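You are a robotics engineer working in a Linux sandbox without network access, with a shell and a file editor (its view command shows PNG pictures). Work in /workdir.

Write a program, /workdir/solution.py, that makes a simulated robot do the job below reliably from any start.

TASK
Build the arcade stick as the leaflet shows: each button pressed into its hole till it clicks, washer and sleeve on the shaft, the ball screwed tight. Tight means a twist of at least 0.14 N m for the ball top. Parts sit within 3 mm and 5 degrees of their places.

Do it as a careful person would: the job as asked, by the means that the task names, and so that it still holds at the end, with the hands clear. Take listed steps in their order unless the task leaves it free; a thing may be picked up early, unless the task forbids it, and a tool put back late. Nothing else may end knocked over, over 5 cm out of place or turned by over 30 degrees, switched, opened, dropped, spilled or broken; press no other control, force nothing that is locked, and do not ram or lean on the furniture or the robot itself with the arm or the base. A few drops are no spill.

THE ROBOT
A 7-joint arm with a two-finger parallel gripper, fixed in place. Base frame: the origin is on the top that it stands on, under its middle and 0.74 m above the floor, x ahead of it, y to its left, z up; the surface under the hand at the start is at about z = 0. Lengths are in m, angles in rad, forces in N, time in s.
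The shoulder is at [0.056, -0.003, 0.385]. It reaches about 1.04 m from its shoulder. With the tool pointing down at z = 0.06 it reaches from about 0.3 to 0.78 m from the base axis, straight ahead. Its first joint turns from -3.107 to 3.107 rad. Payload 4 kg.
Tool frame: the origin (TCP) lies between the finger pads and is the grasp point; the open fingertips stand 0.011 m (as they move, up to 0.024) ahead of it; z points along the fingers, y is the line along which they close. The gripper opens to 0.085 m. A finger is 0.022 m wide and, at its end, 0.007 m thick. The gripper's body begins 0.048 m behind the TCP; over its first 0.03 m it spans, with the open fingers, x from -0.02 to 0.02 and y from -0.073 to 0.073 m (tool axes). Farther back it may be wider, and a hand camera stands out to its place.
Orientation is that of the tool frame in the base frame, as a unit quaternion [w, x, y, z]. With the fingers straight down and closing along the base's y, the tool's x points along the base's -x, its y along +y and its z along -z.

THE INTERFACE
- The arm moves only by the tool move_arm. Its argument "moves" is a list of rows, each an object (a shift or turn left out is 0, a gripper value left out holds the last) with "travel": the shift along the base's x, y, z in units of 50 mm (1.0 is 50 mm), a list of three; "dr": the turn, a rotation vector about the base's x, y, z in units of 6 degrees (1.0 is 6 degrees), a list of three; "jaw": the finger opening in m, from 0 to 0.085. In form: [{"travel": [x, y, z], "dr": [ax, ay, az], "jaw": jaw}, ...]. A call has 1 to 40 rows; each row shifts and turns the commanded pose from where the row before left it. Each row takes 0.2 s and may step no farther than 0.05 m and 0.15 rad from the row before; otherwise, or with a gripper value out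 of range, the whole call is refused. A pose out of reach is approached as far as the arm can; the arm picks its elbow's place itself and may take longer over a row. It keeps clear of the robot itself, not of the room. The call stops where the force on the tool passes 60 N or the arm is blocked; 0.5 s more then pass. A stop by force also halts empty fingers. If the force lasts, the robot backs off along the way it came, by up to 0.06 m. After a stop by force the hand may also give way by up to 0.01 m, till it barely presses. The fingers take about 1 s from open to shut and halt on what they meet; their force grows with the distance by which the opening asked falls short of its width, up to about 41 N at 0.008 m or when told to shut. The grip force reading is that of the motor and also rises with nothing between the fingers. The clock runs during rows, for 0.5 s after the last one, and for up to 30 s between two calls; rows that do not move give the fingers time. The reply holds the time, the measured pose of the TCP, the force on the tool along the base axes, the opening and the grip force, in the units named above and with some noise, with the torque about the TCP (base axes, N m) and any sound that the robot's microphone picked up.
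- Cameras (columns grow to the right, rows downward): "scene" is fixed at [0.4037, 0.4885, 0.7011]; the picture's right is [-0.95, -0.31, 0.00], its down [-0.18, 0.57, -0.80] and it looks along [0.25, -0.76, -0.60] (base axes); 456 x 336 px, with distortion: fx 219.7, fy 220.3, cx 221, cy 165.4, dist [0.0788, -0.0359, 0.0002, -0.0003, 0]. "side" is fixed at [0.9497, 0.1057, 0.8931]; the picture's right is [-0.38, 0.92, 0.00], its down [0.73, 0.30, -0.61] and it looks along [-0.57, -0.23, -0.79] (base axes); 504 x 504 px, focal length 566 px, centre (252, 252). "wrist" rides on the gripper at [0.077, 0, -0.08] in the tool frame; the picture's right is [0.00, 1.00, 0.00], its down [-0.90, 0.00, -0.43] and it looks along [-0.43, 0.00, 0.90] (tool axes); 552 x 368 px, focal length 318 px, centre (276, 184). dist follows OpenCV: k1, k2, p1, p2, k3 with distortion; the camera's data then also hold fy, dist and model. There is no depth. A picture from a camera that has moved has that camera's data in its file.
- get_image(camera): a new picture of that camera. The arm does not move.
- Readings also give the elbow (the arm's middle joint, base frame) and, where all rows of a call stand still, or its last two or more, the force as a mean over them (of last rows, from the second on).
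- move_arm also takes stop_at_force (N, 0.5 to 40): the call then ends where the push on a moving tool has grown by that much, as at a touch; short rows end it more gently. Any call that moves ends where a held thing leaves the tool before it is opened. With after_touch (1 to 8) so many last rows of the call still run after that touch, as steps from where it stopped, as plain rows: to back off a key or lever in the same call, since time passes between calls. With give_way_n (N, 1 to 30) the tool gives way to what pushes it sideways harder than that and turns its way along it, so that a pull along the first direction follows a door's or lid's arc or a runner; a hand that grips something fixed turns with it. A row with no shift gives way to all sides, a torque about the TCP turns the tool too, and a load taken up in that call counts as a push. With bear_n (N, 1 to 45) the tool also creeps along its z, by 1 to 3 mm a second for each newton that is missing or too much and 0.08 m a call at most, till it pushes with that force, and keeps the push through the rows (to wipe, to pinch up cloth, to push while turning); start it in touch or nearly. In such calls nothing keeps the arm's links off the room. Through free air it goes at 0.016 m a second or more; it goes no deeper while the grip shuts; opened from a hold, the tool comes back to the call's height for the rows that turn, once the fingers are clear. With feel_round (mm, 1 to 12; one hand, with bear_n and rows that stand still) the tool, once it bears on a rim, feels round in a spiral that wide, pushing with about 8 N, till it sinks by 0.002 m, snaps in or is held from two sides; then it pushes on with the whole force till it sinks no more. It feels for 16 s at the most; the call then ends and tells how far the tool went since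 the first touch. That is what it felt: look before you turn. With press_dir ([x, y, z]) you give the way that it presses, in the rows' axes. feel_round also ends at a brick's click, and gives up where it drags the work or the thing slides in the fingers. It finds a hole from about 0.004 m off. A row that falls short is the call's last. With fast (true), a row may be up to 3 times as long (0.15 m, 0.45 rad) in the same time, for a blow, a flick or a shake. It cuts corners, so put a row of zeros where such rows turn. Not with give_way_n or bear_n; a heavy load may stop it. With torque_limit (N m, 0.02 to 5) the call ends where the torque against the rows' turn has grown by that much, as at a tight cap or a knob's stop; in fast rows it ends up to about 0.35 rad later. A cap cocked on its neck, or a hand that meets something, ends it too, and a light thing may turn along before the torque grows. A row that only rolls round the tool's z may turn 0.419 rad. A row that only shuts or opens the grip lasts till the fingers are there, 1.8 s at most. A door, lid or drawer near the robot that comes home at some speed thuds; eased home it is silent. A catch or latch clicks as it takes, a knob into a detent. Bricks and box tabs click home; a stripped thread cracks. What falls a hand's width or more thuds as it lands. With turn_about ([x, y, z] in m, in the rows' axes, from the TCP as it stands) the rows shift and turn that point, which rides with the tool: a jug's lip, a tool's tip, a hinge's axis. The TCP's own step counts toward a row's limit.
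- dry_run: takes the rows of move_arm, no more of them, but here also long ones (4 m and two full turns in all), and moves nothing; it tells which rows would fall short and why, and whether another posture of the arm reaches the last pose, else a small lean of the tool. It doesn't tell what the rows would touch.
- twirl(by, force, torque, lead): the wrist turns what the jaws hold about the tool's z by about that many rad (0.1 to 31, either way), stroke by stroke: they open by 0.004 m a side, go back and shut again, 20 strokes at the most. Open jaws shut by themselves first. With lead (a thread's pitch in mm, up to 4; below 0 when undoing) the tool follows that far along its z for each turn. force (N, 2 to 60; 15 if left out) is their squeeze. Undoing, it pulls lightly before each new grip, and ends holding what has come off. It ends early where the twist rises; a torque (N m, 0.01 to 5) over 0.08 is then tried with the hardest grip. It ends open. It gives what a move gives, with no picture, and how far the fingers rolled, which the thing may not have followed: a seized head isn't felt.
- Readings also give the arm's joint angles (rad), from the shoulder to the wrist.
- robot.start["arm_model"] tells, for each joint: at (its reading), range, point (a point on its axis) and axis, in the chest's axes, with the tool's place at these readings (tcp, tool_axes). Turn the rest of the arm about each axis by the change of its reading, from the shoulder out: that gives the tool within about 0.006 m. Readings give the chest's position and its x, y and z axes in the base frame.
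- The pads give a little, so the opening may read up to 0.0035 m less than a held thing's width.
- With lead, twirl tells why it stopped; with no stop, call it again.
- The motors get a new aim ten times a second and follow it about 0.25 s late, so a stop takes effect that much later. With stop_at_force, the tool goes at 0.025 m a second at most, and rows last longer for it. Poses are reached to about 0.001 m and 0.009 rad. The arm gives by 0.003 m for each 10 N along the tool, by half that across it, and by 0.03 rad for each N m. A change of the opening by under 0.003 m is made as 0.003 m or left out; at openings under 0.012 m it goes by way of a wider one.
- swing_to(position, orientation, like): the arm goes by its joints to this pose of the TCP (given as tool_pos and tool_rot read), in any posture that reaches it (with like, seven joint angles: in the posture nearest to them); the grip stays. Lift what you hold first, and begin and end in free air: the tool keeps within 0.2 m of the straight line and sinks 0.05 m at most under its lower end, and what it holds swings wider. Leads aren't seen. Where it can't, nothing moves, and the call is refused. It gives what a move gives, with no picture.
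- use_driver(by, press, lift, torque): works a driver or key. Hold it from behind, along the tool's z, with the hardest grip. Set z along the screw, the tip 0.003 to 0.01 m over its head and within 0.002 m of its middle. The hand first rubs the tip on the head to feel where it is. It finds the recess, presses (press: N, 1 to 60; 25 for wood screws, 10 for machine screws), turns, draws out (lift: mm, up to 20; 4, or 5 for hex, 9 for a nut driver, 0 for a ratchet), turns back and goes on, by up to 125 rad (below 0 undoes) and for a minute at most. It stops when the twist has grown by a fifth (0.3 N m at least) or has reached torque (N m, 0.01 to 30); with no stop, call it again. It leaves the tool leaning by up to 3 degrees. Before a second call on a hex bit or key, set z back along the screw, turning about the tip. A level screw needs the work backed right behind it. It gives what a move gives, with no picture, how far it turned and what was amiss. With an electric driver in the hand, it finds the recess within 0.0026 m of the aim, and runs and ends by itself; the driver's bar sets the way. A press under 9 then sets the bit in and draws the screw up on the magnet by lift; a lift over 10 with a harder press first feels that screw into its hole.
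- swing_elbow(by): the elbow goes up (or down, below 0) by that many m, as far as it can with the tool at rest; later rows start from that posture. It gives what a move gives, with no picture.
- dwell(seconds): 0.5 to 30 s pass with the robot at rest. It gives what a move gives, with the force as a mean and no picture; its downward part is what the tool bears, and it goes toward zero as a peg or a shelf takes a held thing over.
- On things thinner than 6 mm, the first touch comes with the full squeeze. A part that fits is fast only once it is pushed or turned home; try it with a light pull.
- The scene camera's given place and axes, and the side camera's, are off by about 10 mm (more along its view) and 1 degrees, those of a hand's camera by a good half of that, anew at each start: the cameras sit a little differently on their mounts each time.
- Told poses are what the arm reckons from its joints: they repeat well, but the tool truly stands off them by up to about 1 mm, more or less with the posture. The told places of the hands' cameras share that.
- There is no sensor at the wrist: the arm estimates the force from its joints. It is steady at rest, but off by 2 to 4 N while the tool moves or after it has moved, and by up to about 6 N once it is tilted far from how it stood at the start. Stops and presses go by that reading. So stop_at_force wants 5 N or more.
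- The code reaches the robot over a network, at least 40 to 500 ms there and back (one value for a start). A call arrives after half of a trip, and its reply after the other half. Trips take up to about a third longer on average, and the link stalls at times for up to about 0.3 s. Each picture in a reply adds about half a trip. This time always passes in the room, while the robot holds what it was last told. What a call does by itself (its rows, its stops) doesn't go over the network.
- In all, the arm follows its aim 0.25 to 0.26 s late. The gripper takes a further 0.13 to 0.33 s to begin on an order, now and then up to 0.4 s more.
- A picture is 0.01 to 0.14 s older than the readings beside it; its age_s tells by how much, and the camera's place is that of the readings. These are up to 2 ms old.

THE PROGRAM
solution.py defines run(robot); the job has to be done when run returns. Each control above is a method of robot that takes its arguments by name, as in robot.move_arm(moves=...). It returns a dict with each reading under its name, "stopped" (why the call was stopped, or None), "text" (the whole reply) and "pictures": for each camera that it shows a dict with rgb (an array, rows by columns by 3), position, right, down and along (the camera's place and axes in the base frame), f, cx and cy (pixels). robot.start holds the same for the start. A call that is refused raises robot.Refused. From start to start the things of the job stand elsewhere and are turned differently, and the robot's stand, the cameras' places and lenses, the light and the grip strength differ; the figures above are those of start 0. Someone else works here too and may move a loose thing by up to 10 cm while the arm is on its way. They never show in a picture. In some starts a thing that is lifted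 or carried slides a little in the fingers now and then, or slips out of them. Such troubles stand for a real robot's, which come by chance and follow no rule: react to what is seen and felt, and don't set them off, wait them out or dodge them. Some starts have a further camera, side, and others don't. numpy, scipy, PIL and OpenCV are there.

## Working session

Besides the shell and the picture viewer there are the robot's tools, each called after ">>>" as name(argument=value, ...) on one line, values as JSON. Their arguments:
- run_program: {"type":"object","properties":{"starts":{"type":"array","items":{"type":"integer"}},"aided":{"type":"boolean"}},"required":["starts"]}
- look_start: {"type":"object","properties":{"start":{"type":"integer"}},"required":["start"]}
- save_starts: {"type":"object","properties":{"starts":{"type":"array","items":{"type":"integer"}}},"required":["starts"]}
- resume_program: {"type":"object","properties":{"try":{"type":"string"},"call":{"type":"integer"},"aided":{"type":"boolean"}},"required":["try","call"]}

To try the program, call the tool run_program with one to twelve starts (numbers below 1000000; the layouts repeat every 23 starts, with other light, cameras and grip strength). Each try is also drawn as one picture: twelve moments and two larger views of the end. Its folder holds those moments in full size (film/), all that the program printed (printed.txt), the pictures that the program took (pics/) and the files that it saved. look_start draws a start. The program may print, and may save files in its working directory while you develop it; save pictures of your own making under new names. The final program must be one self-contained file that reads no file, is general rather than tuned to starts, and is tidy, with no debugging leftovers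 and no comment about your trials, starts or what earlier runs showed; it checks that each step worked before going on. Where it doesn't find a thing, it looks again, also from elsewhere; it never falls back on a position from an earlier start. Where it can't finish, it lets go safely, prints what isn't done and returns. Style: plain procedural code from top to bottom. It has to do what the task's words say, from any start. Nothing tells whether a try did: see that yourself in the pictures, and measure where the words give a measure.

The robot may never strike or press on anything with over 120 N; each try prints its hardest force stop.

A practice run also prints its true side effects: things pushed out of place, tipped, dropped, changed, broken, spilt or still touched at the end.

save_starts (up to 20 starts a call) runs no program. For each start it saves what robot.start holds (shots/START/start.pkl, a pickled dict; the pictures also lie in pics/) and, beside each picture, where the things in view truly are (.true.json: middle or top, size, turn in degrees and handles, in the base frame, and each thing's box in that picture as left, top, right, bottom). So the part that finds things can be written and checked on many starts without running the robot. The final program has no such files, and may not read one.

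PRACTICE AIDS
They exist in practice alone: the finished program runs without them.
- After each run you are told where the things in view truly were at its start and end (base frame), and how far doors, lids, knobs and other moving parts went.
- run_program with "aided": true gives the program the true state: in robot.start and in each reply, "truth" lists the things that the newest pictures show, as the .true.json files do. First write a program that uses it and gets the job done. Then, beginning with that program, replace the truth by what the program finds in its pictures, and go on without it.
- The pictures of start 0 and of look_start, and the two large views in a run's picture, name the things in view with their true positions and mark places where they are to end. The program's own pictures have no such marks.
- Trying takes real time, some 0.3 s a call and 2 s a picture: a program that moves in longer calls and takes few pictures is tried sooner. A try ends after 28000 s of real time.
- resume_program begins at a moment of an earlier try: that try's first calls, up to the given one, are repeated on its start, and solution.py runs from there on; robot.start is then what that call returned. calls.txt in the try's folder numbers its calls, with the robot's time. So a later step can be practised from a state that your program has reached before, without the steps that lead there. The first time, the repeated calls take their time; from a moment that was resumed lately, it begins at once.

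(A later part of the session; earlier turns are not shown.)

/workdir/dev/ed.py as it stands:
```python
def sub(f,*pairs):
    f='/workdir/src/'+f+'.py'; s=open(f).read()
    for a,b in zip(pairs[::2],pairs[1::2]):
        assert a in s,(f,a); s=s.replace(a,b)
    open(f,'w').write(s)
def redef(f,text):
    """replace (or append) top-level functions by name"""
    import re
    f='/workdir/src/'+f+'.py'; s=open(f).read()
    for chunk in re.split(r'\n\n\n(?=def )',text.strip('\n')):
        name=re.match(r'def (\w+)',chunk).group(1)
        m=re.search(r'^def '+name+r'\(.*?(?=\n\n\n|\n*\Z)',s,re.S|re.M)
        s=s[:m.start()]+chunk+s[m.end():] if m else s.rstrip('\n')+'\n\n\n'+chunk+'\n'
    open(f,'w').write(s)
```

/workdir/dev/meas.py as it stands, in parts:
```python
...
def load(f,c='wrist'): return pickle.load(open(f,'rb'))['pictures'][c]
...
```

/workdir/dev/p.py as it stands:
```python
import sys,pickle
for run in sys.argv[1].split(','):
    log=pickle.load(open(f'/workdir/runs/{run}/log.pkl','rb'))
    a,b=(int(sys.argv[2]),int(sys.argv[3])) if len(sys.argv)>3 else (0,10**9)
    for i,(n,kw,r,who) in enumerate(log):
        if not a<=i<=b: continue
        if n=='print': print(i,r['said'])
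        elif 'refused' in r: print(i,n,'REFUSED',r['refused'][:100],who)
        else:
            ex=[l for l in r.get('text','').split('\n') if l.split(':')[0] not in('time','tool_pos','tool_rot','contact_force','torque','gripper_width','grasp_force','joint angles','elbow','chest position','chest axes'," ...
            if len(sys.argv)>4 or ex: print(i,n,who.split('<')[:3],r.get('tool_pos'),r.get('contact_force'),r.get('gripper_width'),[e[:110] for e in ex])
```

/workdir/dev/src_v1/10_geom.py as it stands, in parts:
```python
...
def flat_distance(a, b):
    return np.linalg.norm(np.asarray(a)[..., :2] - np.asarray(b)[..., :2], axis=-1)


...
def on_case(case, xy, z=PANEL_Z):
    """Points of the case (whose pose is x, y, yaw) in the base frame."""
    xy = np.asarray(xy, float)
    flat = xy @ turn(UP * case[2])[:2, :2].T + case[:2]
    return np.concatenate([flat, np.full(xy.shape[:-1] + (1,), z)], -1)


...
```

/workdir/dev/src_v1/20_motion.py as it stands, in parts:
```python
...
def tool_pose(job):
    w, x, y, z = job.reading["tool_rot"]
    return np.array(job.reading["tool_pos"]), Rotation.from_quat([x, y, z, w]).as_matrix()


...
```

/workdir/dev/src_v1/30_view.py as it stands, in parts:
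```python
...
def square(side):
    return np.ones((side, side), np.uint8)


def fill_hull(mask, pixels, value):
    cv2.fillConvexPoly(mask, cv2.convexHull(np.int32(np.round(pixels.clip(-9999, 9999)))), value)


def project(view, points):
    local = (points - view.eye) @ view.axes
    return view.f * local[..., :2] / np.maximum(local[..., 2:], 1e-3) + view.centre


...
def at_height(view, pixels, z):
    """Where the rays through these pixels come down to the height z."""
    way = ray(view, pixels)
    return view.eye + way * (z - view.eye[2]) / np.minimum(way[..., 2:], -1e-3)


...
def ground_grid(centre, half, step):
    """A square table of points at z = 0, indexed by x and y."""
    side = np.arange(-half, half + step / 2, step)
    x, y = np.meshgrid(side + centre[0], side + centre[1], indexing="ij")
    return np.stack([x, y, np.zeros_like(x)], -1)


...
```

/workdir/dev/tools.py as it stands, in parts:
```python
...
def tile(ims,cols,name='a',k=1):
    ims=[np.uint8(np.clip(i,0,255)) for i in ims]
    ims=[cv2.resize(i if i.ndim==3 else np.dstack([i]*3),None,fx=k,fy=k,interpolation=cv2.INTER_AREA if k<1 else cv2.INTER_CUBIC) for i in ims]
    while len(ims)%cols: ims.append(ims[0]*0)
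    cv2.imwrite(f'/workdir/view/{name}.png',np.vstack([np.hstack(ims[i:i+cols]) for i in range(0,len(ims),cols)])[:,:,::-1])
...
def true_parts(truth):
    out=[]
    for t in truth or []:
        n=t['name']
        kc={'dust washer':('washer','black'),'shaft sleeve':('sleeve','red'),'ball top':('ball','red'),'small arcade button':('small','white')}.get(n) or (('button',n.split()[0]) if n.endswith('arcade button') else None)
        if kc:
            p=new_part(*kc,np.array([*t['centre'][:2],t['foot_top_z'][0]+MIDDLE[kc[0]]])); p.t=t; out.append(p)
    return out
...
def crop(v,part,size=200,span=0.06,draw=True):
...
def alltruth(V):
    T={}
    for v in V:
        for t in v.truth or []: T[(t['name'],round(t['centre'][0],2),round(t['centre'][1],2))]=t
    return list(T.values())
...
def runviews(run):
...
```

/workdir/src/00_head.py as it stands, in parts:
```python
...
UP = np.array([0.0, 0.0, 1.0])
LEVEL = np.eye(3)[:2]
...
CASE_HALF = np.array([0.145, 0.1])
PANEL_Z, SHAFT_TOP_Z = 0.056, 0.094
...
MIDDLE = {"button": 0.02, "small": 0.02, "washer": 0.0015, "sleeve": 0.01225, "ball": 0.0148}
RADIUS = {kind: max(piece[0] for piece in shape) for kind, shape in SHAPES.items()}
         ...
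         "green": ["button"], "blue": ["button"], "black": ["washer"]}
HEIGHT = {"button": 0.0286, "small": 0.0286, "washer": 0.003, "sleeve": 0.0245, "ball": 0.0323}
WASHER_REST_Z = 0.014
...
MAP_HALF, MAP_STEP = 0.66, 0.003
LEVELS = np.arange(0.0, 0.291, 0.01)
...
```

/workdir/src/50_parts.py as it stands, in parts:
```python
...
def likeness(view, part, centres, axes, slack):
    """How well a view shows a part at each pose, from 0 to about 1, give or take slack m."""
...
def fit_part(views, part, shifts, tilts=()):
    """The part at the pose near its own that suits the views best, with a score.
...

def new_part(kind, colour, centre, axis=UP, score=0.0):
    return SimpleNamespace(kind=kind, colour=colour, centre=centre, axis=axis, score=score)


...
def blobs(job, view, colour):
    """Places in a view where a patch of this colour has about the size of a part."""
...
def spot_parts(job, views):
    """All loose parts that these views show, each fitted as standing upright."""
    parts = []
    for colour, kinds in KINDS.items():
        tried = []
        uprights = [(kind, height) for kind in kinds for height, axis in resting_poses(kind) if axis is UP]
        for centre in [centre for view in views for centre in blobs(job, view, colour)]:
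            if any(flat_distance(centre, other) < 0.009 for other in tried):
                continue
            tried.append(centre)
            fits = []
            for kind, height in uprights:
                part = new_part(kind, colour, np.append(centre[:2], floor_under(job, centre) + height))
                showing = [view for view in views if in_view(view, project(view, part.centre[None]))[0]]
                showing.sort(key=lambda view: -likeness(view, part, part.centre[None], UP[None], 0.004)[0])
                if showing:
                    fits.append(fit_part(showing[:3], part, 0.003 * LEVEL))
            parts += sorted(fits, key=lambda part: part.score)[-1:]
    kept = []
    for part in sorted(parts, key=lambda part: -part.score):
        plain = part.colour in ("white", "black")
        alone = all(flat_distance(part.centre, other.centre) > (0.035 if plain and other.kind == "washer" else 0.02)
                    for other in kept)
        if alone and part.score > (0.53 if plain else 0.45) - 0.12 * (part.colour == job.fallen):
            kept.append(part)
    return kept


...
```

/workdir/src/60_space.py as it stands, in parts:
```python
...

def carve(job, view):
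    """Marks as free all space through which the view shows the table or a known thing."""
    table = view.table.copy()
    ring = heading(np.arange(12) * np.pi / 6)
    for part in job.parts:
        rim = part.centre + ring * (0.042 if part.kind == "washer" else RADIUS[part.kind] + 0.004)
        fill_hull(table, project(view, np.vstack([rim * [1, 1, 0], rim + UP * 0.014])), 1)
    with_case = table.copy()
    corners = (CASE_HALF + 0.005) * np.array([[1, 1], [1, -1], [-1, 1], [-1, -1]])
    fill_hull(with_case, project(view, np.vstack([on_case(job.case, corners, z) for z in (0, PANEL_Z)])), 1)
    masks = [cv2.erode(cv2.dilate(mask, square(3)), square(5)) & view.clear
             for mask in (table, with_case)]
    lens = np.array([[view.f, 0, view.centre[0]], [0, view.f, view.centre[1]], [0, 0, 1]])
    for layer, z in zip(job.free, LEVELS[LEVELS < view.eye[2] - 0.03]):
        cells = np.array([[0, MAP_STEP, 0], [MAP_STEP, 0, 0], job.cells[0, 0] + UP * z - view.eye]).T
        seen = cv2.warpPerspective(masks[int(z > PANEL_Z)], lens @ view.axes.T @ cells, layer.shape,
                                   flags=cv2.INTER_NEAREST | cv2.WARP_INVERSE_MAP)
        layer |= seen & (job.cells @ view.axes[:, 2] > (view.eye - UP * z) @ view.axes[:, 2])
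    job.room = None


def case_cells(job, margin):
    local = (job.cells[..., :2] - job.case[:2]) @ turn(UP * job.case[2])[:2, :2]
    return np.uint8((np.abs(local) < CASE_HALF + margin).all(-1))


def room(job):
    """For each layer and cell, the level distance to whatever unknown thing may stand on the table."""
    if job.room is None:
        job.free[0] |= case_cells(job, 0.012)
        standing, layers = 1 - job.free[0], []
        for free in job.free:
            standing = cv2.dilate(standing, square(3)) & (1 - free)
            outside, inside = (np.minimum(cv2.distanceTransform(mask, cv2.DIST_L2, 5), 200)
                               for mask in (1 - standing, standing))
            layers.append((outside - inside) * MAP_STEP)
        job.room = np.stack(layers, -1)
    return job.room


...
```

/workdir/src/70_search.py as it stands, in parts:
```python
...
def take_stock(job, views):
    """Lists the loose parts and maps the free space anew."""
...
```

View /workdir/view/a.png

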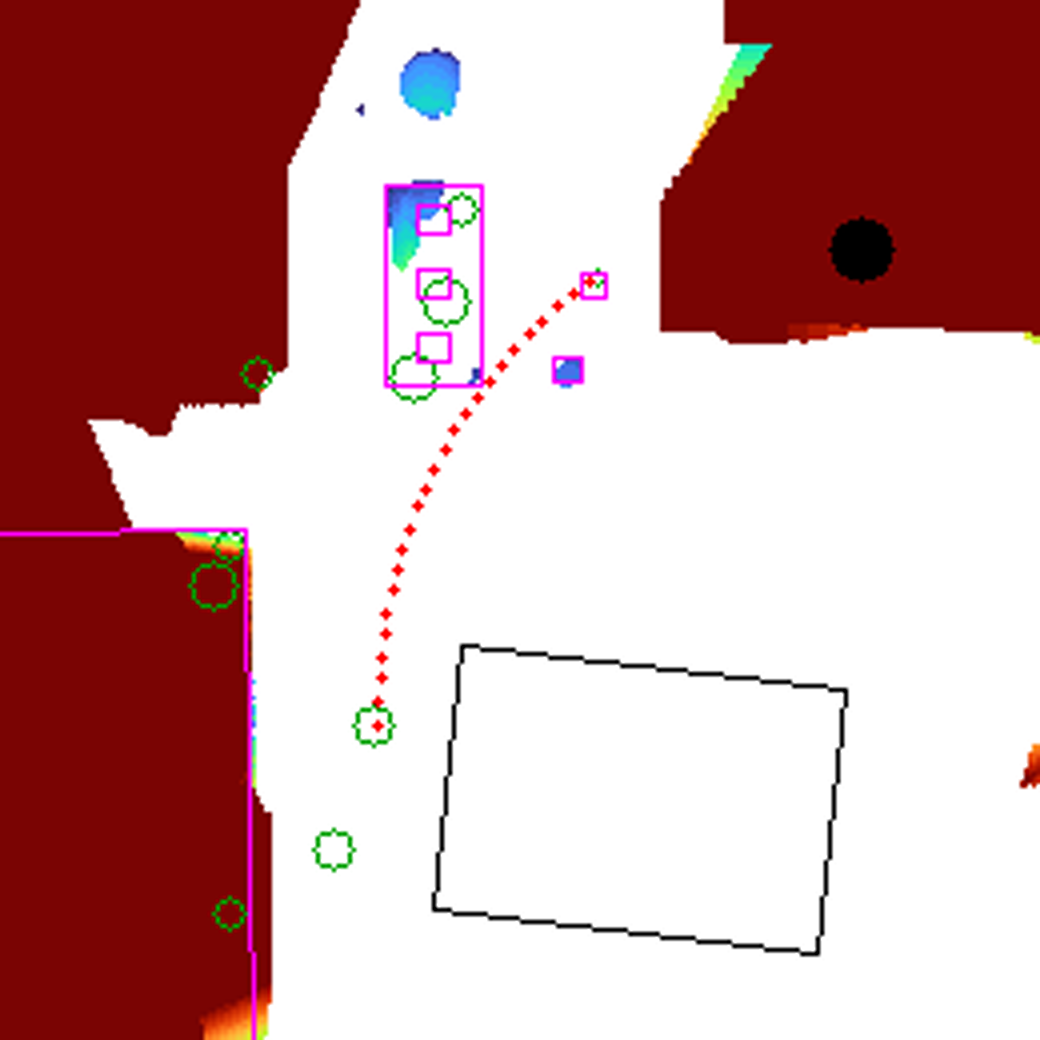

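```bash
cd /workdir/dev && python p.py 017_start11 26 66 all | cut -c1-230; python p.py 017_start11 | grep -v "hold\|case \[\|pressed\|snap\|twirl" | cut -c1-150 | sed -n 12,90p
```

```text
26 STEP 0 small white 51.3
27 move_arm ['set_jaw', 'approach', 'pick_up'] [0.519, -0.5065, 0.3963] [1.2, 2.3, 2.6] 0.0853 []
28 swing_to ['swing', '', 'genexpr>'] [0.2569, -0.3875, 0.3986] [3.1, 0.4, 0.6] 0.0853 []
29 get_image ['look', 'overlook', 'safe_grasps'] None None None []
30 swing_to ['swing', '', 'genexpr>'] [0.2796, -0.423, 0.2901] [1.9, 0.2, 3.0] 0.0853 []
31 move_arm ['slide', 'travel', 'first_reachable'] [0.28, -0.4228, 0.122] [2.4, -0.5, 3.0] 0.0853 []
32 grasp [-0.71  0.75  0.22  1.99  0.74  0.31  1.34] lean -0.4 doubt 0.017 0.027000000000000003
33 get_image ['look', 'look_closely', 'approach'] None None None []
34 seen white small [ 0.2775 -0.4301  0.02  ] [0. 0. 1.] 0.85
35 move_arm ['slide', 'approach', 'pick_up'] [0.2799, -0.4251, 0.0775] [2.2, 0.6, 2.2] 0.0853 []
36 get_image ['look', 'look_closely', 'approach'] None None None []
37 seen white small [ 0.2778 -0.4305  0.02  ] [0. 0. 1.] 0.76
38 move_arm ['slide', 'pick_up', 'bring_to_place'] [0.2803, -0.4256, 0.0727] [2.4, 0.6, 2.2] 0.0391 []
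39 move_arm ['slide', 'lower', 'pick_up'] [0.2799, -0.4255, 0.0374] [2.8, 0.6, 2.8] 0.0391 []
40 move_arm ['set_jaw', 'pick_up', 'bring_to_place'] [0.2798, -0.4254, 0.0374] [2.9, 0.7, 2.9] 0.0269 []
41 move_arm ['slide', 'pick_up', 'bring_to_place'] [0.2797, -0.4252, 0.0878] [2.2, 1.6, 0.6] 0.0269 []
42 NOTE no placing 70
43 move_arm ['slide', 'rise_to', 'bring_to_place'] [0.2797, -0.4257, 0.1501] [1.7, 0.4, 1.3] 0.0269 []
44 move_arm ['slide', 'rise_to', 'travel'] [0.2799, -0.4248, 0.3704] [2.8, 0.7, 0.8] 0.0269 []
45 swing_to ['swing', '', 'genexpr>'] [0.4842, -0.0588, 0.3702] [1.6, -0.3, 1.6] 0.0269 []
46 move_arm ['slide', 'travel', 'first_reachable'] [0.4846, -0.0584, 0.0802] [0.8, 1.4, 3.6] 0.0269 []
47 park small lean -0.4 [0. 0. 1.] [ 0.485 -0.059  0.08 ]
48 get_image ['look', 'set_down', 'bring_to_place'] None None None []
49 hold [ 1.8  0.  18.2] ([-0.1, -0.3, 18.2], -0.4, 0.62) ([-2.5, -0.5, 21.9], -0.07, 0.83)
50 move_arm ['slide', 'lower', 'set_down'] [0.4846, -0.0586, 0.0451] [1.8, 0.2, 2.5] 0.0269 []
51 move_arm ['slide', 'lower', 'set_down'] [0.4848, -0.0584, 0.0365] [0.9, -1.0, 7.1] 0.0269 []
52 move_arm ['set_jaw', 'let_go', 'set_down'] [0.4849, -0.0584, 0.0365] [1.8, -1.0, 2.3] 0.0337 []
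53 move_arm ['slide', 'let_go', 'set_down'] [0.4844, -0.0587, 0.0743] [2.4, -1.4, 0.4] 0.0337 []
54 move_arm ['set_jaw', 'approach', 'pick_up'] [0.4845, -0.0586, 0.0744] [2.5, -1.4, 0.4] 0.0853 []
55 swing_to ['swing', '', 'genexpr>'] [0.4781, -0.0596, 0.121] [2.0, 0.4, 0.2] 0.0853 []
56 grasp [-0.08  0.85 -0.    1.63  0.12  0.96  0.22] lean -0.3 doubt 0.112 0.027000000000000003
57 get_image ['look', 'look_closely', 'approach'] None None None []
58 seen white small [ 0.4791 -0.0597  0.02  ] [0. 0. 1.] 0.89
59 swing_to ['swing', '', 'genexpr>'] [0.4795, -0.0597, 0.1237] [3.7, -1.6, 3.7] 0.0853 []
60 grasp [-0.13  0.7   0.01  1.94 -0.01  0.51 -0.16] lean 0.0 doubt 0.115 0.027000000000000003
61 get_image ['look', 'look_closely', 'approach'] None None None []
62 seen white small [ 0.4791 -0.0596  0.02  ] [0. 0. 1.] 0.78
63 move_arm ['slide', 'approach', 'pick_up'] [0.4793, -0.06, 0.0784] [3.2, 0.6, 1.4] 0.0853 []
64 get_image ['look', 'look_closely', 'approach'] None None None []
65 seen white small [ 0.4792 -0.0593  0.02  ] [0. 0. 1.] 0.67
66 move_arm ['slide', 'pick_up', 'bring_to_place'] [0.4792, -0.0589, 0.0734] [2.7, -0.4, 2.1] 0.0394 []
81 pushed to 0.047 of 0.047 [1.9, 0.6, 2.2]
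90 STEP 1 button red 152.4
95 grasp [-0.18  0.83 -0.01  1.59  0.01  0.72 -0.88] lean 0.0 doubt 0.191 0.033
97 seen red ball [ 0.5712 -0.0907  0.0148] [0. 0. 1.] 0.9
98 bore 1.06 [-0.54  0.33  0.77]
101 grasp [-0.98  0.75  0.    1.84  0.12  0.74  0.36] lean -0.2 doubt 0.015 0.033
103 seen red button [ 0.2534 -0.3419  0.02  ] [0. 0. 1.] 0.87
106 seen red button [ 0.2533 -0.3418  0.02  ] [0. 0. 1.] 0.83
122 pushed to 0.0472 of 0.047 [3.9, -1.2, 2.7]
131 STEP 2 button yellow 202.8
134 grasp [-0.21  0.58  0.01  2.28 -0.02  0.27 -0.49] lean 0.0 doubt 0.071 0.033
136 seen yellow button [ 0.3716 -0.0702  0.02  ] [0. 0. 1.] 0.94
139 seen yellow button [ 0.3715 -0.0699  0.02  ] [0. 0. 1.] 0.93
155 pushed to 0.047 of 0.047 [1.1, -0.8, 1.7]
164 STEP 3 button green 243.6
170 grasp [-0.22  1.25  0.02  0.61 -0.02  1.19  0.  ] lean 0.1 doubt 0.088 0.033
172 seen green button [ 0.7765 -0.1554  0.02  ] [0. 0. 1.] 0.81
175 seen green button [ 0.7764 -0.1553  0.02  ] [0. 0. 1.] 0.94
193 pushed to 0.0462 of 0.047 [3.4, 0.2, 3.8]
202 STEP 4 button blue 290.3
205 grasp [-0.42  0.56  0.02  2.4  -0.03  0.28  0.04] lean -0.1 doubt 0.09 0.033
207 seen blue button [ 0.2847 -0.1035  0.02  ] [0. 0. 1.] 0.95
210 seen blue button [ 0.285  -0.1037  0.02  ] [0. 0. 1.] 0.92
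226 pushed to 0.0471 of 0.047 [3.2, -0.1, 2.2]
235 STEP 5 button blue 328.5
238 grasp [-0.87  0.58  0.03  2.41 -0.04  0.35  0.04] lean -0.2 doubt 0.03 0.033
240 seen blue button [ 0.2    -0.1651  0.02  ] [0. 0. 1.] 0.96
243 seen blue button [ 0.1999 -0.1652  0.02  ] [0. 0. 1.] 0.99
259 move_arm ['slide', 'lower', 'push_in'] [0.5284, -0.2311, 0.0904] [2.8, -0.9, 2.4] 0.0333 ['stopped in row 10: the force on the tool changed by as 
260 pushed to 0.0517 of 0.047 [2.8, -0.9, 2.4]
261 NOTE caught button 0.0517
264 pushed to 0.047 of 0.047 [1.2, 1.0, 2.9]
273 STEP 6 button green 371.7
276 grasp [-0.88  0.68 -0.02  1.99  0.02  0.47  0.68] lean 0.0 doubt 0.057 0.033
278 seen green button [ 0.3234 -0.3102  0.02  ] [0. 0. 1.] 0.88
281 seen green button [ 0.3235 -0.3103  0.02  ] [0. 0. 1.] 0.92
297 pushed to 0.0474 of 0.047 [2.9, -0.3, 3.0]
306 STEP 7 button yellow 412.2
311 grasp [-0.13  0.96  0.03  1.26 -0.03  0.92 -0.5 ] lean 0.0 doubt 0.206 0.033
313 seen yellow button [ 0.647  -0.0839  0.02  ] [0. 0. 1.] 0.65
316 seen yellow button [ 0.6471 -0.0837  0.02  ] [0. 0. 1.] 0.9
332 pushed to 0.0497 of 0.05 [2.4, -0.2, 3.1]
341 STEP 8 button red 458.2
344 grasp [-0.83  0.58  0.01  2.29 -0.04  0.26  0.04] lean 0.0 doubt 0.061 0.033
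346 seen red button [ 0.2724 -0.2333  0.02  ] [0. 0. 1.] 0.94
349 seen red button [ 0.272  -0.2336  0.02  ] [0. 0. 1.] 0.92
365 pushed to 0.0503 of 0.05 [3.1, 0.9, 0.6]
374 STEP 9 washer black 494.9
380 grasp [-0.4   1.34 -0.01  0.42  0.    1.18  0.  ] lean 0.2 doubt 0.072 0.04
382 seen black washer [ 0.7829 -0.3118  0.0015] [0. 0. 1.] 0.67
385 seen black washer [ 0.7858 -0.3135  0.0155] [0. 0. 1.] 0.6
415 grasp [-0.4   1.34 -0.03  0.43  0.04  1.18 -0.01] lean 0.2 doubt 0.078 0.04
417 seen black washer [ 0.7834 -0.3117  0.0015] [0. 0. 1.] 0.71
420 seen black washer [ 0.7859 -0.3131  0.0155] [0. 0. 1.] 0.58
435 grasp [-0.75  0.93  0.05  1.44  0.36  0.64  1.87] lean -0.3 doubt 0.01 0.04
437 seen black washer [ 0.4407 -0.4849  0.0185] [-0.12  0.35  0.93] 0.7
441 grasp [-0.2   1.06  0.85  1.96  0.73 -0.39 -1.52] lean 0.7 doubt 0.017 0.04
443 seen black washer [ 0.4417 -0.4822  0.0155] [0. 0. 1.] 0.62
471 grasp [-0.4   1.34 -0.02  0.44  0.02  1.17 -0.  ] lean 0.2 doubt 0.107 0.04
473 seen black washer [ 0.7891 -0.3117  0.0155] [0. 0. 1.] 0.62
476 seen black washer [ 0.783  -0.2987  0.0155] [0. 0. 1.] 0.84
487 grasp [-0.39  1.34 -0.02  0.43  0.02  1.18 -0.  ] lean 0.2 doubt 0.114 0.04
489 seen black washer [ 0.783  -0.2986  0.0155] [0. 0. 1.] 0.84
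492 seen black washer [ 0.7832 -0.2985  0.0155] [0. 0. 1.] 0.85
510 pushed to 0.0664 of 0.066 [2.9, -0.6, 2.1]
516 on shaft washer 0.87 [1.4 0.3 0. ]
517 STEP 10 sleeve red 697.4
521 grasp [-0.43  1.34 -0.02  0.53  0.3   0.83 -0.58] lean 0.5 doubt 0.039 0.0134
523 seen red sleeve [ 0.8082 -0.4103  0.0123] [0. 0. 1.] 0.88
526 seen red sleeve [ 0.8092 -0.4101  0.0123] [0. 0. 1.] 0.91
542 pushed to 0.0588 of 0.059 [4.5, -1.6, 1.9]
548 on shaft sleeve 0.95 [ 0.3 -0.3  0. ]
549 STEP 11 ball red 733.5
567 grasp [-2.41  0.65  0.04  2.12 -0.07  0.37  0.42] lean 0.0 doubt 0.061 0.0134
571 grasp [-2.38  0.62  0.01  2.23 -0.02  0.28  0.2 ] lean 0.0 doubt 0.076 0.035
573 seen red button [-0.1914 -0.2327  0.0154] [-0.14 -0.23  0.96] 0.72
587 grasp [-1.53  0.6  -0.15  2.47 -0.18  0.24  2.62] lean 0.2 doubt 0.023 0.0134
589 seen red sleeve [ 0.1332 -0.2037  0.0123] [0. 0. 1.] 0.44
595 grasp [-0.17  0.83  0.01  1.58 -0.01  0.73 -0.86] lean 0.0 doubt 0.256 0.033
```

```bash
cd /workdir/dev && cat > t2.py <<'EOF'
from tools import *
log,get=runviews('017_start8')
ims=[]
for i in (369,377,426,429,100):
    v=get(i); v.job.done=8
    pos=tool_pose(v.job)[0]
    p=min([p for p in true_parts(v.truth) if p.colour=='red'],key=lambda p:flat_distance(p.centre,pos))
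    ims.append(crop(v,p,220,draw=False))
    for kind in ('button','ball'):
        c=at_height(v,project(v,p.centre),MIDDLE[kind])
        ims.append(crop(v,fit_part([v],new_part(kind,'red',c),0.004*LEVEL),220))
ims=[ims[j*3+k] for k in range(3) for j in range(5)]
tile(ims,5)
import collections
W=collections.defaultdict(list)
for d in glob.glob('/workdir/runs/01[457]*'):
    L=pickle.load(open(d+'/log.pkl','rb')); k=None
    for n,kw,r,who in L:
        if n=='print' and r['said'].startswith('seen'): k=r['said'].split()[2]
        if who.startswith('set_jaw<pick_up') and kw['moves'][0]['jaw']==0: W[k].append(r['gripper_width'])
for k in W: print(k,len(W[k]),np.percentile(W[k],[0,5,50,95,100]))
EOF
python t2.py
```

```text
small 28 [0.0266 0.0266 0.0271 0.0274 0.0274]
button 140 [0.0323 0.0324 0.0328 0.0332 0.0333]
washer 13 [0.0384 0.0386 0.0399 0.0401 0.0401]
sleeve 14 [0.0129 0.013  0.0136 0.014  0.014 ]
ball 14 [0.0336 0.0337 0.0343 0.0348 0.0348]
```

View /workdir/view/a.png

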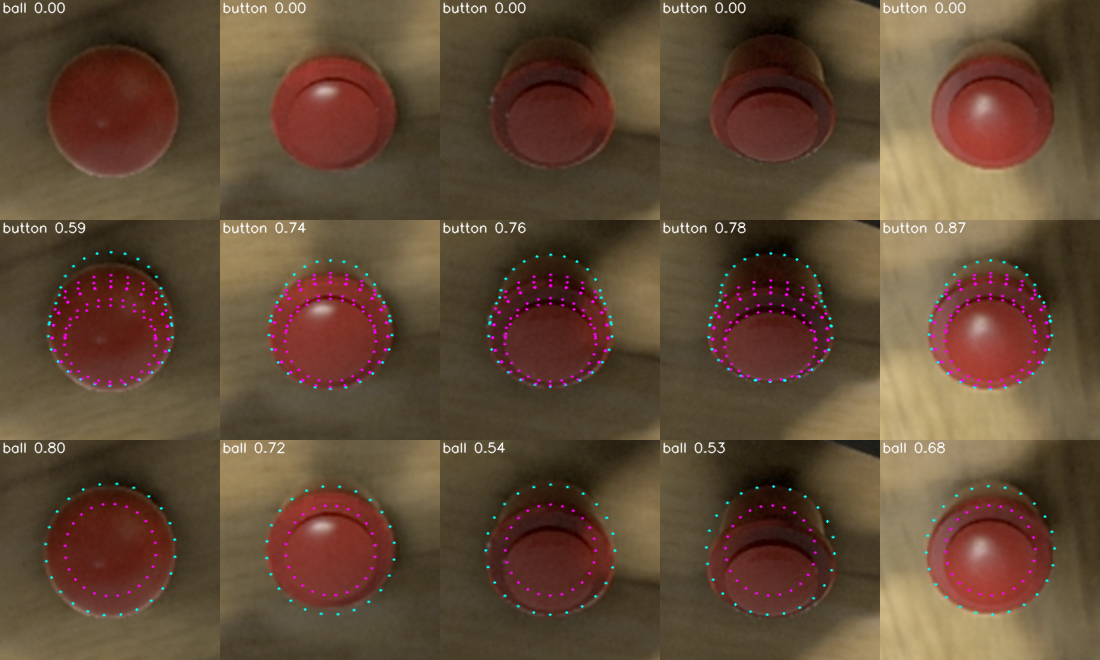

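```bash
cd /workdir/dev && cat > t2.py <<'EOF'
from tools import *
log,get=runviews('017_start11')
ims=[]
for i in (381,384,416,472,475):
    v=get(i); v.job.done=9
    p=[p for p in true_parts(v.truth) if p.kind=='washer'][0]
    ims.append(crop(v,p,220,span=0.09,draw=False))
    f=fit_part([v],p,0.002*LEVEL); print(p.centre,f.centre,[ (q.centre,q.score) for q in spot_parts(v.job,[v]) if q.kind=='washer'],blobs(v.job,v,'black'))
    ims.append(crop(v,f,220,span=0.09))
    v.raw=np.uint8(np.dstack([v.tint['black']]*3)*255); ims.append(crop(v,f,220,span=0.09))
ims=[ims[j*3+k] for k in range(3) for j in range(5)]
tile(ims,5)
EOF
python t2.py
```

```text
[ 0.784  -0.3     0.0155] [ 0.7831 -0.2989  0.0155] [(array([ 0.7828, -0.3117,  0.0015]), np.float32(0.6646265))] [array([ 0.7843, -0.3106,  0.017 ])]
[ 0.784  -0.3     0.0155] [ 0.7829 -0.2989  0.0155] [(array([ 0.7838, -0.3114,  0.0015]), np.float32(0.6311495))] [array([ 0.7817, -0.3079,  0.017 ])]
[ 0.784  -0.3     0.0155] [ 0.7832 -0.2989  0.0155] [(array([ 0.7834, -0.3117,  0.0015]), np.float32(0.7069979))] [array([ 0.785 , -0.3107,  0.017 ])]
[ 0.784  -0.3     0.0155] [ 0.783  -0.2988  0.0155] [(array([ 0.7822, -0.3108,  0.0015]), np.float32(0.6518966))] [array([ 0.7839, -0.311 ,  0.017 ])]
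[ 0.784  -0.3     0.0155] [ 0.7829 -0.2987  0.0155] [(array([ 0.7828, -0.2986,  0.0155]), np.float32(0.8265362))] [array([ 0.7822, -0.3068,  0.017 ])]
```

View /workdir/view/a.png

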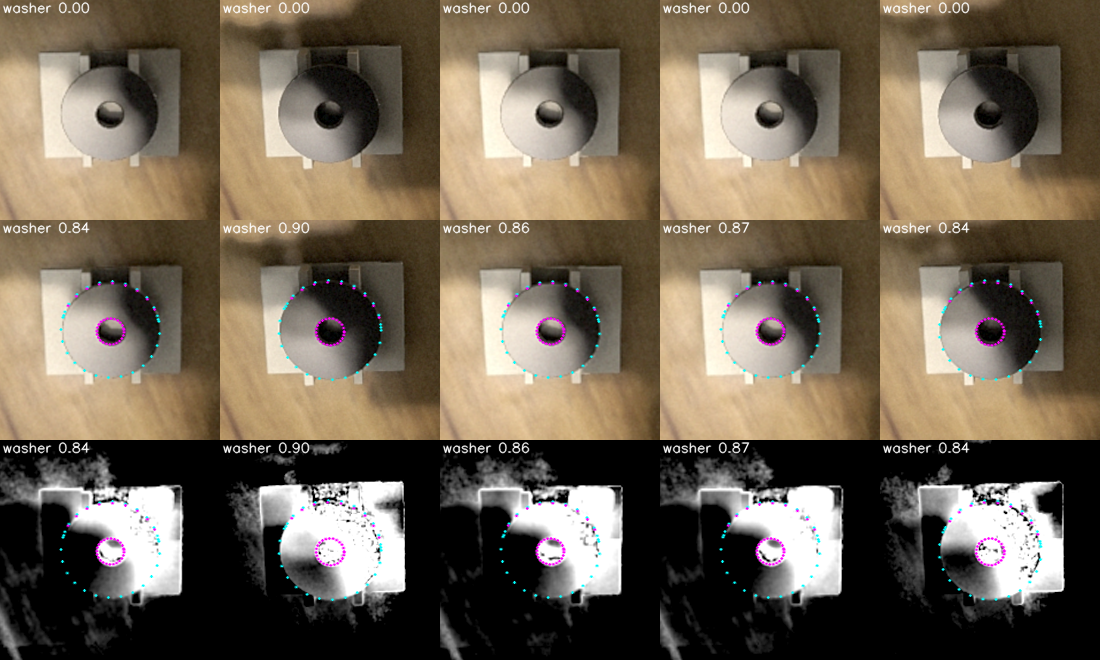

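```bash
cd /workdir/dev && cp -r ../src src_v2 && python - <<'EOF'
from ed import *
redef('60_space','''
def carve(job, view):
    """Marks as free all space through which the view shows the table or the case."""
    with_case = view.table.copy()
    corners = (CASE_HALF + 0.005) * np.array([[1, 1], [1, -1], [-1, 1], [-1, -1]])
    fill_hull(with_case, project(view, np.vstack([on_case(job.case, corners, z) for z in (0, PANEL_Z)])), 1)
    masks = [cv2.erode(cv2.dilate(mask, square(3)), square(5)) & view.clear
             for mask in (view.table, with_case)]
    lens = np.array([[view.f, 0, view.centre[0]], [0, view.f, view.centre[1]], [0, 0, 1]])
    for layer, z in zip(job.free, LEVELS[LEVELS < view.eye[2] - 0.03]):
        cells = np.array([[0, MAP_STEP, 0], [MAP_STEP, 0, 0], job.cells[0, 0] + UP * z - view.eye]).T
        seen = cv2.warpPerspective(masks[int(z > PANEL_Z)], lens @ view.axes.T @ cells, layer.shape,
                                   flags=cv2.INTER_NEAREST | cv2.WARP_INVERSE_MAP)
        layer |= seen & (job.cells @ view.axes[:, 2] > (view.eye - UP * z) @ view.axes[:, 2])
    job.room = None
''')
sub('60_space','''def room(job):''','''def standing(job, footprint):
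    """For each layer, the cells in which something that stands on this footprint may be."""
    layers = [footprint & (1 - job.free[0]) & (1 - case_cells(job, 0.012))]
    for free in job.free[1:]:
        layers.append(cv2.dilate(layers[-1], square(3)) & (1 - free))
    return np.array(layers)


def room(job):''')
sub('50_parts','''def new_part(''','''def scan_for(views, part):
    """Tries a part at all places nearby, since glare and shade mislead on a colourless one."""
    centres = ground_grid(part.centre, 0.015, 0.0015).reshape(-1, 3) + UP * part.centre[2]
    scores = sum(likeness(view, part, centres, np.tile(part.axis, (len(centres), 1)), 0.001) for view in views)
    return new_part(part.kind, part.colour, centres[scores.argmax()], part.axis)


def new_part(''','''                if showing:
                    fits.append(''','''                if showing and colour in PLAIN:
                    fits.append(fit_part(showing[:3], scan_for(showing[:3], part), 0.001 * LEVEL))
                elif showing:
                    fits.append(''','plain = part.colour in ("white", "black")','plain = part.colour in PLAIN')
sub('00_head','HEIGHT = {','PLAIN = ("white", "black")\nHEIGHT = {')
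EOF
cat > t3.py <<'EOF'
from tools import *
for d in sorted(glob.glob('/workdir/runs/01[3457]_*'))[int(sys.argv[1])::2]:
    run=d.split('/')[-1]
    if run in('015_start8','015_start9','015_start11','015_start15','015_start17'): continue
    log,get=runviews(run)
    n=[i for i,l in enumerate(log) if l[0]=='print'][0]
    V=[get(i) for i in range(n) if log[i][0]=='get_image'][-10:]
    job=V[-1].job; t0=time.time(); take_stock(job,V); t0=time.time()-t0
    TP=true_parts(alltruth(V))
    S=standing(job,1); H=(S*LEVELS[:,None,None]).max(0)
    s=''; f=''
    for p in job.parts:
        real=[q for q in TP if flat_distance(q.centre,p.centre)<0.015 and q.colour==p.colour]
        D=flat_distance(job.cells,p.centre)
        txt=' %s%s:%d/%d/%d'%(p.colour[0],p.kind[:2],p.score*100,100*H[D<RADIUS[p.kind]].max(),100*S[1][D<RADIUS[p.kind]].mean())
        if real: s+=txt+('!' if real[0].kind!=p.kind else '')+('(%dmm)'%(1000*flat_distance(real[0].centre,p.centre)) if flat_distance(real[0].centre,p.centre)>0.004 else '')
        else: f+=txt+'@%d'%(100*flat_distance(p.centre,job.case))
    print(run,'%.0fs'%t0,'far %d'%(100*max(flat_distance(q.centre,job.case) for q in TP)),s,[q.colour+q.kind for q in TP if not any(flat_distance(q.centre,p.centre)<0.015 for p in job.parts)],'\n      FALSE',f)
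EOF
(python t3.py 0 > o0.txt & python t3.py 1 > o1.txt; wait); cat o0.txt o1.txt
```

```text
Traceback (most recent call last):
  File "/workdir/dev/t3.py", line 15, in <module>
    txt=' %s%s:%d/%d/%d'%(p.colour[0],p.kind[:2],p.score*100,100*H[D<RADIUS[p.kind]].max(),100*S[1][D<RADIUS[p.kind]].mean())
                                                                 ~~~~~~~~~~~~~~~~~~~~~~~^^
ValueError: zero-size array to reduction operation maximum which has no identity
Traceback (most recent call last):
  File "/workdir/dev/t3.py", line 15, in <module>
    txt=' %s%s:%d/%d/%d'%(p.colour[0],p.kind[:2],p.score*100,100*H[D<RADIUS[p.kind]].max(),100*S[1][D<RADIUS[p.kind]].mean())
                                                                 ~~~~~~~~~~~~~~~~~~~~~~~^^
ValueError: zero-size array to reduction operation maximum which has no identity
```

```bash
cd /workdir/dev && sed -i 's/        D=flat_distance(job.cells,p.centre)/        D=flat_distance(job.cells,p.centre); D-=D.min()/' t3.py && (python t3.py 0 > o0.txt & python t3.py 1 > o1.txt; wait); cat o0.txt o1.txt
```

```text
013_start0 16s far 38  bwa:116/6/100 rsl:102/3/77 gbu:100/8/87 rbu:100/5/80 wsm:99/28/50 gbu:98/5/87 rbu:96/8/83! bbu:96/5/89 rbu:94/8/81 ybu:88/0/0 bbu:86/5/79 ybu:71/0/0 [] 
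      FALSE  wsm:75/28/55@79 bwa:65/28/45@36 wsm:63/17/97@22 wsm:62/28/0@78 wsm:61/17/92@26 wsm:61/28/97@37 rsl:61/28/0@74 wsm:60/15/92@48 wsm:59/28/100@25 wsm:59/28/100@21 bwa:57/14/100@37 wsm:56/28/96@67 bwa:55/28/83@41 bwa:55/21/96@45 wsm:55/28/90@21 rsl:54/9/100@39 wsm:53/28/100@27 wsm:53/11/94@45
013_start2 15s far 35  bwa:103/5/100 wsm:97/4/21 bbu:95/12/82 rbu:95/5/71 gbu:94/5/78 rbu:93/5/70 gbu:93/5/79 rbu:92/5/75! rsl:92/3/75 ybu:90/0/0 ybu:89/0/0 bbu:85/5/93 [] 
      FALSE  wsm:70/28/92@25 rsl:70/5/72@39 bwa:69/28/100@23 wsm:65/28/72@37 wsm:65/28/100@49 wsm:63/25/100@36 bwa:60/28/100@24 bwa:56/0/0@11 bwa:56/28/87@72 wsm:54/28/93@26 bwa:54/28/0@75
013_start4 13s far 35  gbu:98/5/92 wsm:97/6/30 rsl:96/3/58 bwa:94/5/100 bbu:92/6/75 rbu:92/5/85 gbu:91/5/79 rbu:91/5/59 rbu:87/5/71! bbu:85/5/77 ybu:79/0/0 ybu:76/0/0 [] 
      FALSE  rsl:72/5/90@39 rsl:71/28/100@74 wsm:70/28/100@48 wsm:66/28/100@53 wsm:62/28/39@70 wsm:55/16/93@29 wsm:54/28/95@37 wsm:54/0/0@15 wsm:54/28/30@32 wsm:54/28/100@40 rbu:48/0/0@3 bbu:48/0/0@10
014_start14 14s far 30  rsl:110/3/59 bbu:101/5/77 rbu:101/4/72 wsm:100/5/12 gbu:99/4/82 bwa:99/4/100 gbu:96/6/91 bbu:90/5/85 rbu:89/5/80 rbu:84/11/84! ybu:84/0/0 ybu:78/0/0 [] 
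      FALSE  bwa:69/28/100@21 rsl:68/4/20@40 wsm:64/12/56@34 wsm:61/28/98@58 wsm:58/28/82@49 wsm:58/15/98@23 wsm:57/28/100@27 bwa:57/28/76@56 wsm:54/13/56@33 wsm:53/28/89@37
014_start5 15s far 30  rsl:110/3/77 bwa:110/6/100 gbu:104/5/95 rbu:101/5/72 wsm:101/4/25 rbu:99/4/86! rbu:98/5/82 bbu:95/5/82 bbu:93/5/90 ybu:92/0/0 gbu:90/5/85 ybu:87/0/0 [] 
      FALSE  wsm:78/16/97@49 bwa:75/28/32@85 rsl:73/5/41@39 wsm:72/28/68@79 bwa:68/28/58@77 wsm:66/28/0@81 bwa:66/13/87@37 wsm:63/16/100@47 wsm:63/11/100@49 bwa:63/24/100@20 rsl:62/28/0@74 wsm:62/28/100@19 wsm:61/28/100@67 bwa:61/19/100@23 wsm:60/12/100@45 wsm:59/28/100@55 wsm:58/28/95@37 wsm:58/28/100@19 wsm:56/0/0@16 wsm:54/13/80@34 wsm:54/28/96@44 wsm:53/28/94@24
015_start10 12s far 35  bwa:108/6/100 gbu:101/8/90 rbu:101/5/74! wsm:100/28/35 bbu:99/5/83 rsl:96/0/0 rbu:96/5/65 bbu:96/5/84 rbu:92/5/78 ybu:92/0/0 ybu:89/0/0 gbu:89/5/83 [] 
      FALSE  rsl:75/5/85@39 wsm:71/28/72@49 bwa:68/28/100@23 wsm:66/28/100@29 wsm:64/28/97@30 wsm:63/28/100@36 bwa:62/28/100@26 wsm:60/20/93@22 wsm:60/28/96@61 wsm:58/20/95@24 wsm:57/28/76@48 wsm:57/28/76@37 wsm:57/0/0@14 wsm:55/13/43@32 bwa:53/0/0@10 wsm:53/28/93@51
015_start13 14s far 31  rsl:112/3/66 bbu:105/4/88 gbu:104/5/80 bwa:104/5/100 bbu:101/5/79 gbu:100/5/76 wsm:99/23/5 rbu:96/5/83 ybu:95/0/0 rbu:93/5/72! rbu:93/5/75 ybu:93/0/0 [] 
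      FALSE  wsm:72/28/100@53 rsl:71/6/60@40 bwa:67/28/96@21 wsm:64/28/100@50 wsm:62/28/96@29 wsm:61/28/100@38 wsm:58/28/89@39 bwa:58/28/100@25 wsm:58/13/100@24 wsm:56/7/92@27 wsm:55/28/100@44 bwa:54/28/25@42 bwa:53/28/78@73 wsm:53/17/98@21
015_start16 12s far 33  bwa:111/5/100 rsl:104/4/90 rbu:99/5/79 bbu:99/6/82 rbu:97/5/72! rbu:97/5/73 bbu:96/5/81 gbu:96/6/77 gbu:93/5/80 wsm:93/4/2 ybu:91/0/0 ybu:90/0/0 [] 
      FALSE  wsm:75/15/100@49 wsm:70/28/92@27 rsl:68/3/0@39 bwa:68/28/100@22 wsm:63/12/100@36 bwa:60/23/100@24 wsm:60/0/0@15 wsm:58/7/94@27 wsm:57/28/75@37 wsm:57/28/0@75 wsm:56/17/93@21 bwa:55/28/93@64 wsm:55/13/84@48
017_start11 13s far 33  rsl:109/4/90 bwa:108/5/100 wsm:101/6/14 gbu:97/5/80 bbu:96/7/79 bbu:94/7/87 rbu:93/6/76 rbu:92/5/81 rbu:90/4/80! ybu:88/0/0 ybu:84/0/0 gbu:77/5/82 [] 
      FALSE  wsm:83/28/0@81 wsm:73/25/100@22 rsl:66/4/52@38 wsm:60/16/92@47 wsm:57/28/82@36 wsm:57/17/94@20 wsm:56/24/100@34 wsm:55/28/93@26 bwa:55/28/0@74 bwa:54/24/100@22 wsm:53/28/100@34 bwa:53/28/89@69
017_start17 12s far 32  bwa:113/5/100 gbu:101/5/94 bbu:98/5/87 wsm:97/28/24 gbu:97/6/79 rbu:97/5/85 rbu:96/5/87 rsl:94/3/90 ybu:93/0/0 bbu:89/5/86 rbu:86/4/82! ybu:74/0/0 [] 
      FALSE  rsl:88/28/51@74 wsm:80/14/100@48 wsm:69/28/98@36 bwa:66/13/100@36 bwa:63/28/100@19 wsm:60/28/0@80 wsm:59/28/92@69 wsm:57/5/49@32 wsm:56/28/100@26 wsm:54/25/100@18 bwa:53/23/97@42 wsm:53/10/98@46 rsl:50/28/87@39
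017_start9 12s far 31  bwa:113/5/100 rsl:108/3/65 gbu:102/6/94 rbu:97/5/87! bbu:97/5/83 bbu:95/5/78 wsm:94/5/34 rbu:94/28/87 gbu:89/5/89 rbu:88/11/84 ybu:86/0/0 ybu:71/0/0 [] 
      FALSE  wsm:75/28/100@53 rsl:72/28/90@43 bwa:63/28/100@20 wsm:62/28/100@40 wsm:60/0/0@16 wsm:60/28/93@40 wsm:56/28/0@79 wsm:55/20/100@20 bwa:53/28/100@40 rbu:49/0/0@9
013_start12 16s far 36  bwa:107/5/100 rsl:106/3/100 bbu:101/5/72 bbu:101/6/81 rbu:99/5/72 rbu:97/5/74! rbu:96/5/70 gbu:96/6/87 gbu:94/5/70 ybu:94/0/0 ybu:93/0/0 wsm:90/4/22 [] 
      FALSE  wsm:77/14/100@51 rsl:69/6/4@41 bwa:68/23/100@39 rba:66/28/4@77 wsm:66/28/93@20 wsm:64/28/8@82 wsm:64/28/97@63 bwa:64/2/3@16 wsm:62/28/92@29 wsm:62/28/98@67 bwa:61/28/100@22 wsm:61/12/100@51 wsm:60/28/92@40 wsm:59/28/92@25 wsm:56/12/100@47 bwa:54/28/10@57 wsm:54/0/0@16 wsm:54/28/68@74 wsm:53/6/96@58 gbu:49/0/0@11
013_start3 15s far 32  bwa:110/5/100 rsl:108/3/81 rbu:100/5/75 bbu:99/5/90 wsm:99/4/26 rbu:98/5/78! gbu:98/6/84 bbu:96/5/94 rbu:93/5/78 ybu:93/0/0 gbu:87/5/75 ybu:87/0/0 [] 
      FALSE  wsm:79/15/100@49 bwa:75/28/6@84 wsm:69/28/0@79 rsl:68/5/23@40 bwa:66/15/99@37 wsm:64/28/93@19 wsm:62/12/100@49 wsm:62/28/92@19 wsm:61/28/92@69 rsl:60/28/0@74 wsm:60/14/94@23 wsm:59/14/96@28 wsm:59/28/97@37 bwa:58/19/100@23 wsm:58/28/0@72 wsm:57/10/47@33 wsm:57/8/100@24 wsm:55/12/100@45 wsm:55/28/95@55 bwa:54/28/100@63 wsm:53/0/0@15 wsm:53/28/0@70
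013_start6 12s far 32  bwa:115/5/100 rsl:106/3/100 gbu:95/5/88 bbu:94/5/89 rbu:93/4/73 rbu:91/5/66 bbu:90/5/92 gbu:87/5/75 ybu:86/0/0 ybu:85/0/0 wsm:84/4/29 rbu:81/5/78! [] 
      FALSE  rsl:73/5/95@39 wsm:72/28/76@71 wsm:69/28/98@47 wsm:66/28/100@55 bwa:63/28/100@26 bwa:62/28/47@54 bwa:55/28/94@35 wsm:54/18/100@24 wsm:54/28/96@21 wsm:53/28/100@20 wsm:53/28/88@37
014_start4 13s far 35  gbu:97/6/90 wsm:96/6/36 rsl:96/3/56 bwa:93/5/100 bbu:92/6/79 rbu:91/5/59 rbu:90/5/85 gbu:90/5/81 bbu:90/5/79 rbu:87/5/65! ybu:80/0/0 ybu:76/0/0 [] 
      FALSE  rsl:72/5/85@39 wsm:71/28/96@48 wsm:65/28/100@54 rsl:65/28/86@73 wsm:64/28/100@40 wsm:56/28/32@32 wsm:56/0/0@15 wsm:55/17/94@29 bwa:55/28/100@28 rbu:48/0/0@3
014_start7 13s far 33  bwa:106/5/100 gbu:101/5/86 rsl:99/3/69 bbu:96/5/78 bbu:91/5/82 rbu:90/5/75 rbu:90/5/76 wsm:87/4/30 rbu:86/5/76! ybu:84/0/0 gbu:83/5/79 ybu:78/0/0 [] 
      FALSE  rsl:77/28/100@40 rsl:75/28/77@67 wsm:75/28/100@50 wsm:65/25/100@37 wsm:61/28/93@49 wsm:60/11/45@33 wsm:59/28/100@21 wsm:56/16/100@28 wsm:56/28/81@38 wsm:54/28/98@35 wsm:53/0/0@15 wsm:53/28/100@43
017_start15 14s far 35  rsl:110/3/77 bwa:109/5/100 bbu:104/6/79 gbu:97/5/75 bbu:96/6/83 rbu:92/5/72! ybu:91/0/0 wsm:88/4/34 rbu:87/5/67 gbu:85/5/80 ybu:79/0/0 rbu:77/5/67 [] 
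      FALSE  rsl:74/5/61@39 wsm:66/28/0@81 bwa:64/28/98@37 bwa:62/28/100@21 wsm:61/28/100@49 wsm:61/28/98@54 bwa:58/28/100@26 wsm:57/28/86@37 bwa:56/24/100@23 wsm:55/28/98@47 bwa:54/28/100@66 wsm:53/13/95@26 rsl:45/0/0@14
017_start8 13s far 36  rsl:111/4/86 wsm:106/4/24 bbu:105/5/79 bwa:104/4/100 bbu:102/5/81 gbu:96/5/85 rbu:94/5/70 ybu:93/28/0 rbu:92/4/80! ybu:90/0/0 gbu:90/5/84 rbu:89/5/66 [] 
      FALSE  wsm:73/14/100@51 rsl:69/5/28@39 bwa:68/28/100@40 wsm:66/28/92@34 wsm:65/13/100@50 wsm:64/28/20@78 wsm:62/18/100@45 rsl:61/28/0@74 wsm:61/28/91@42 wsm:56/28/0@76 wsm:54/13/60@34 wsm:53/0/0@15 rsl:52/0/0@15
```

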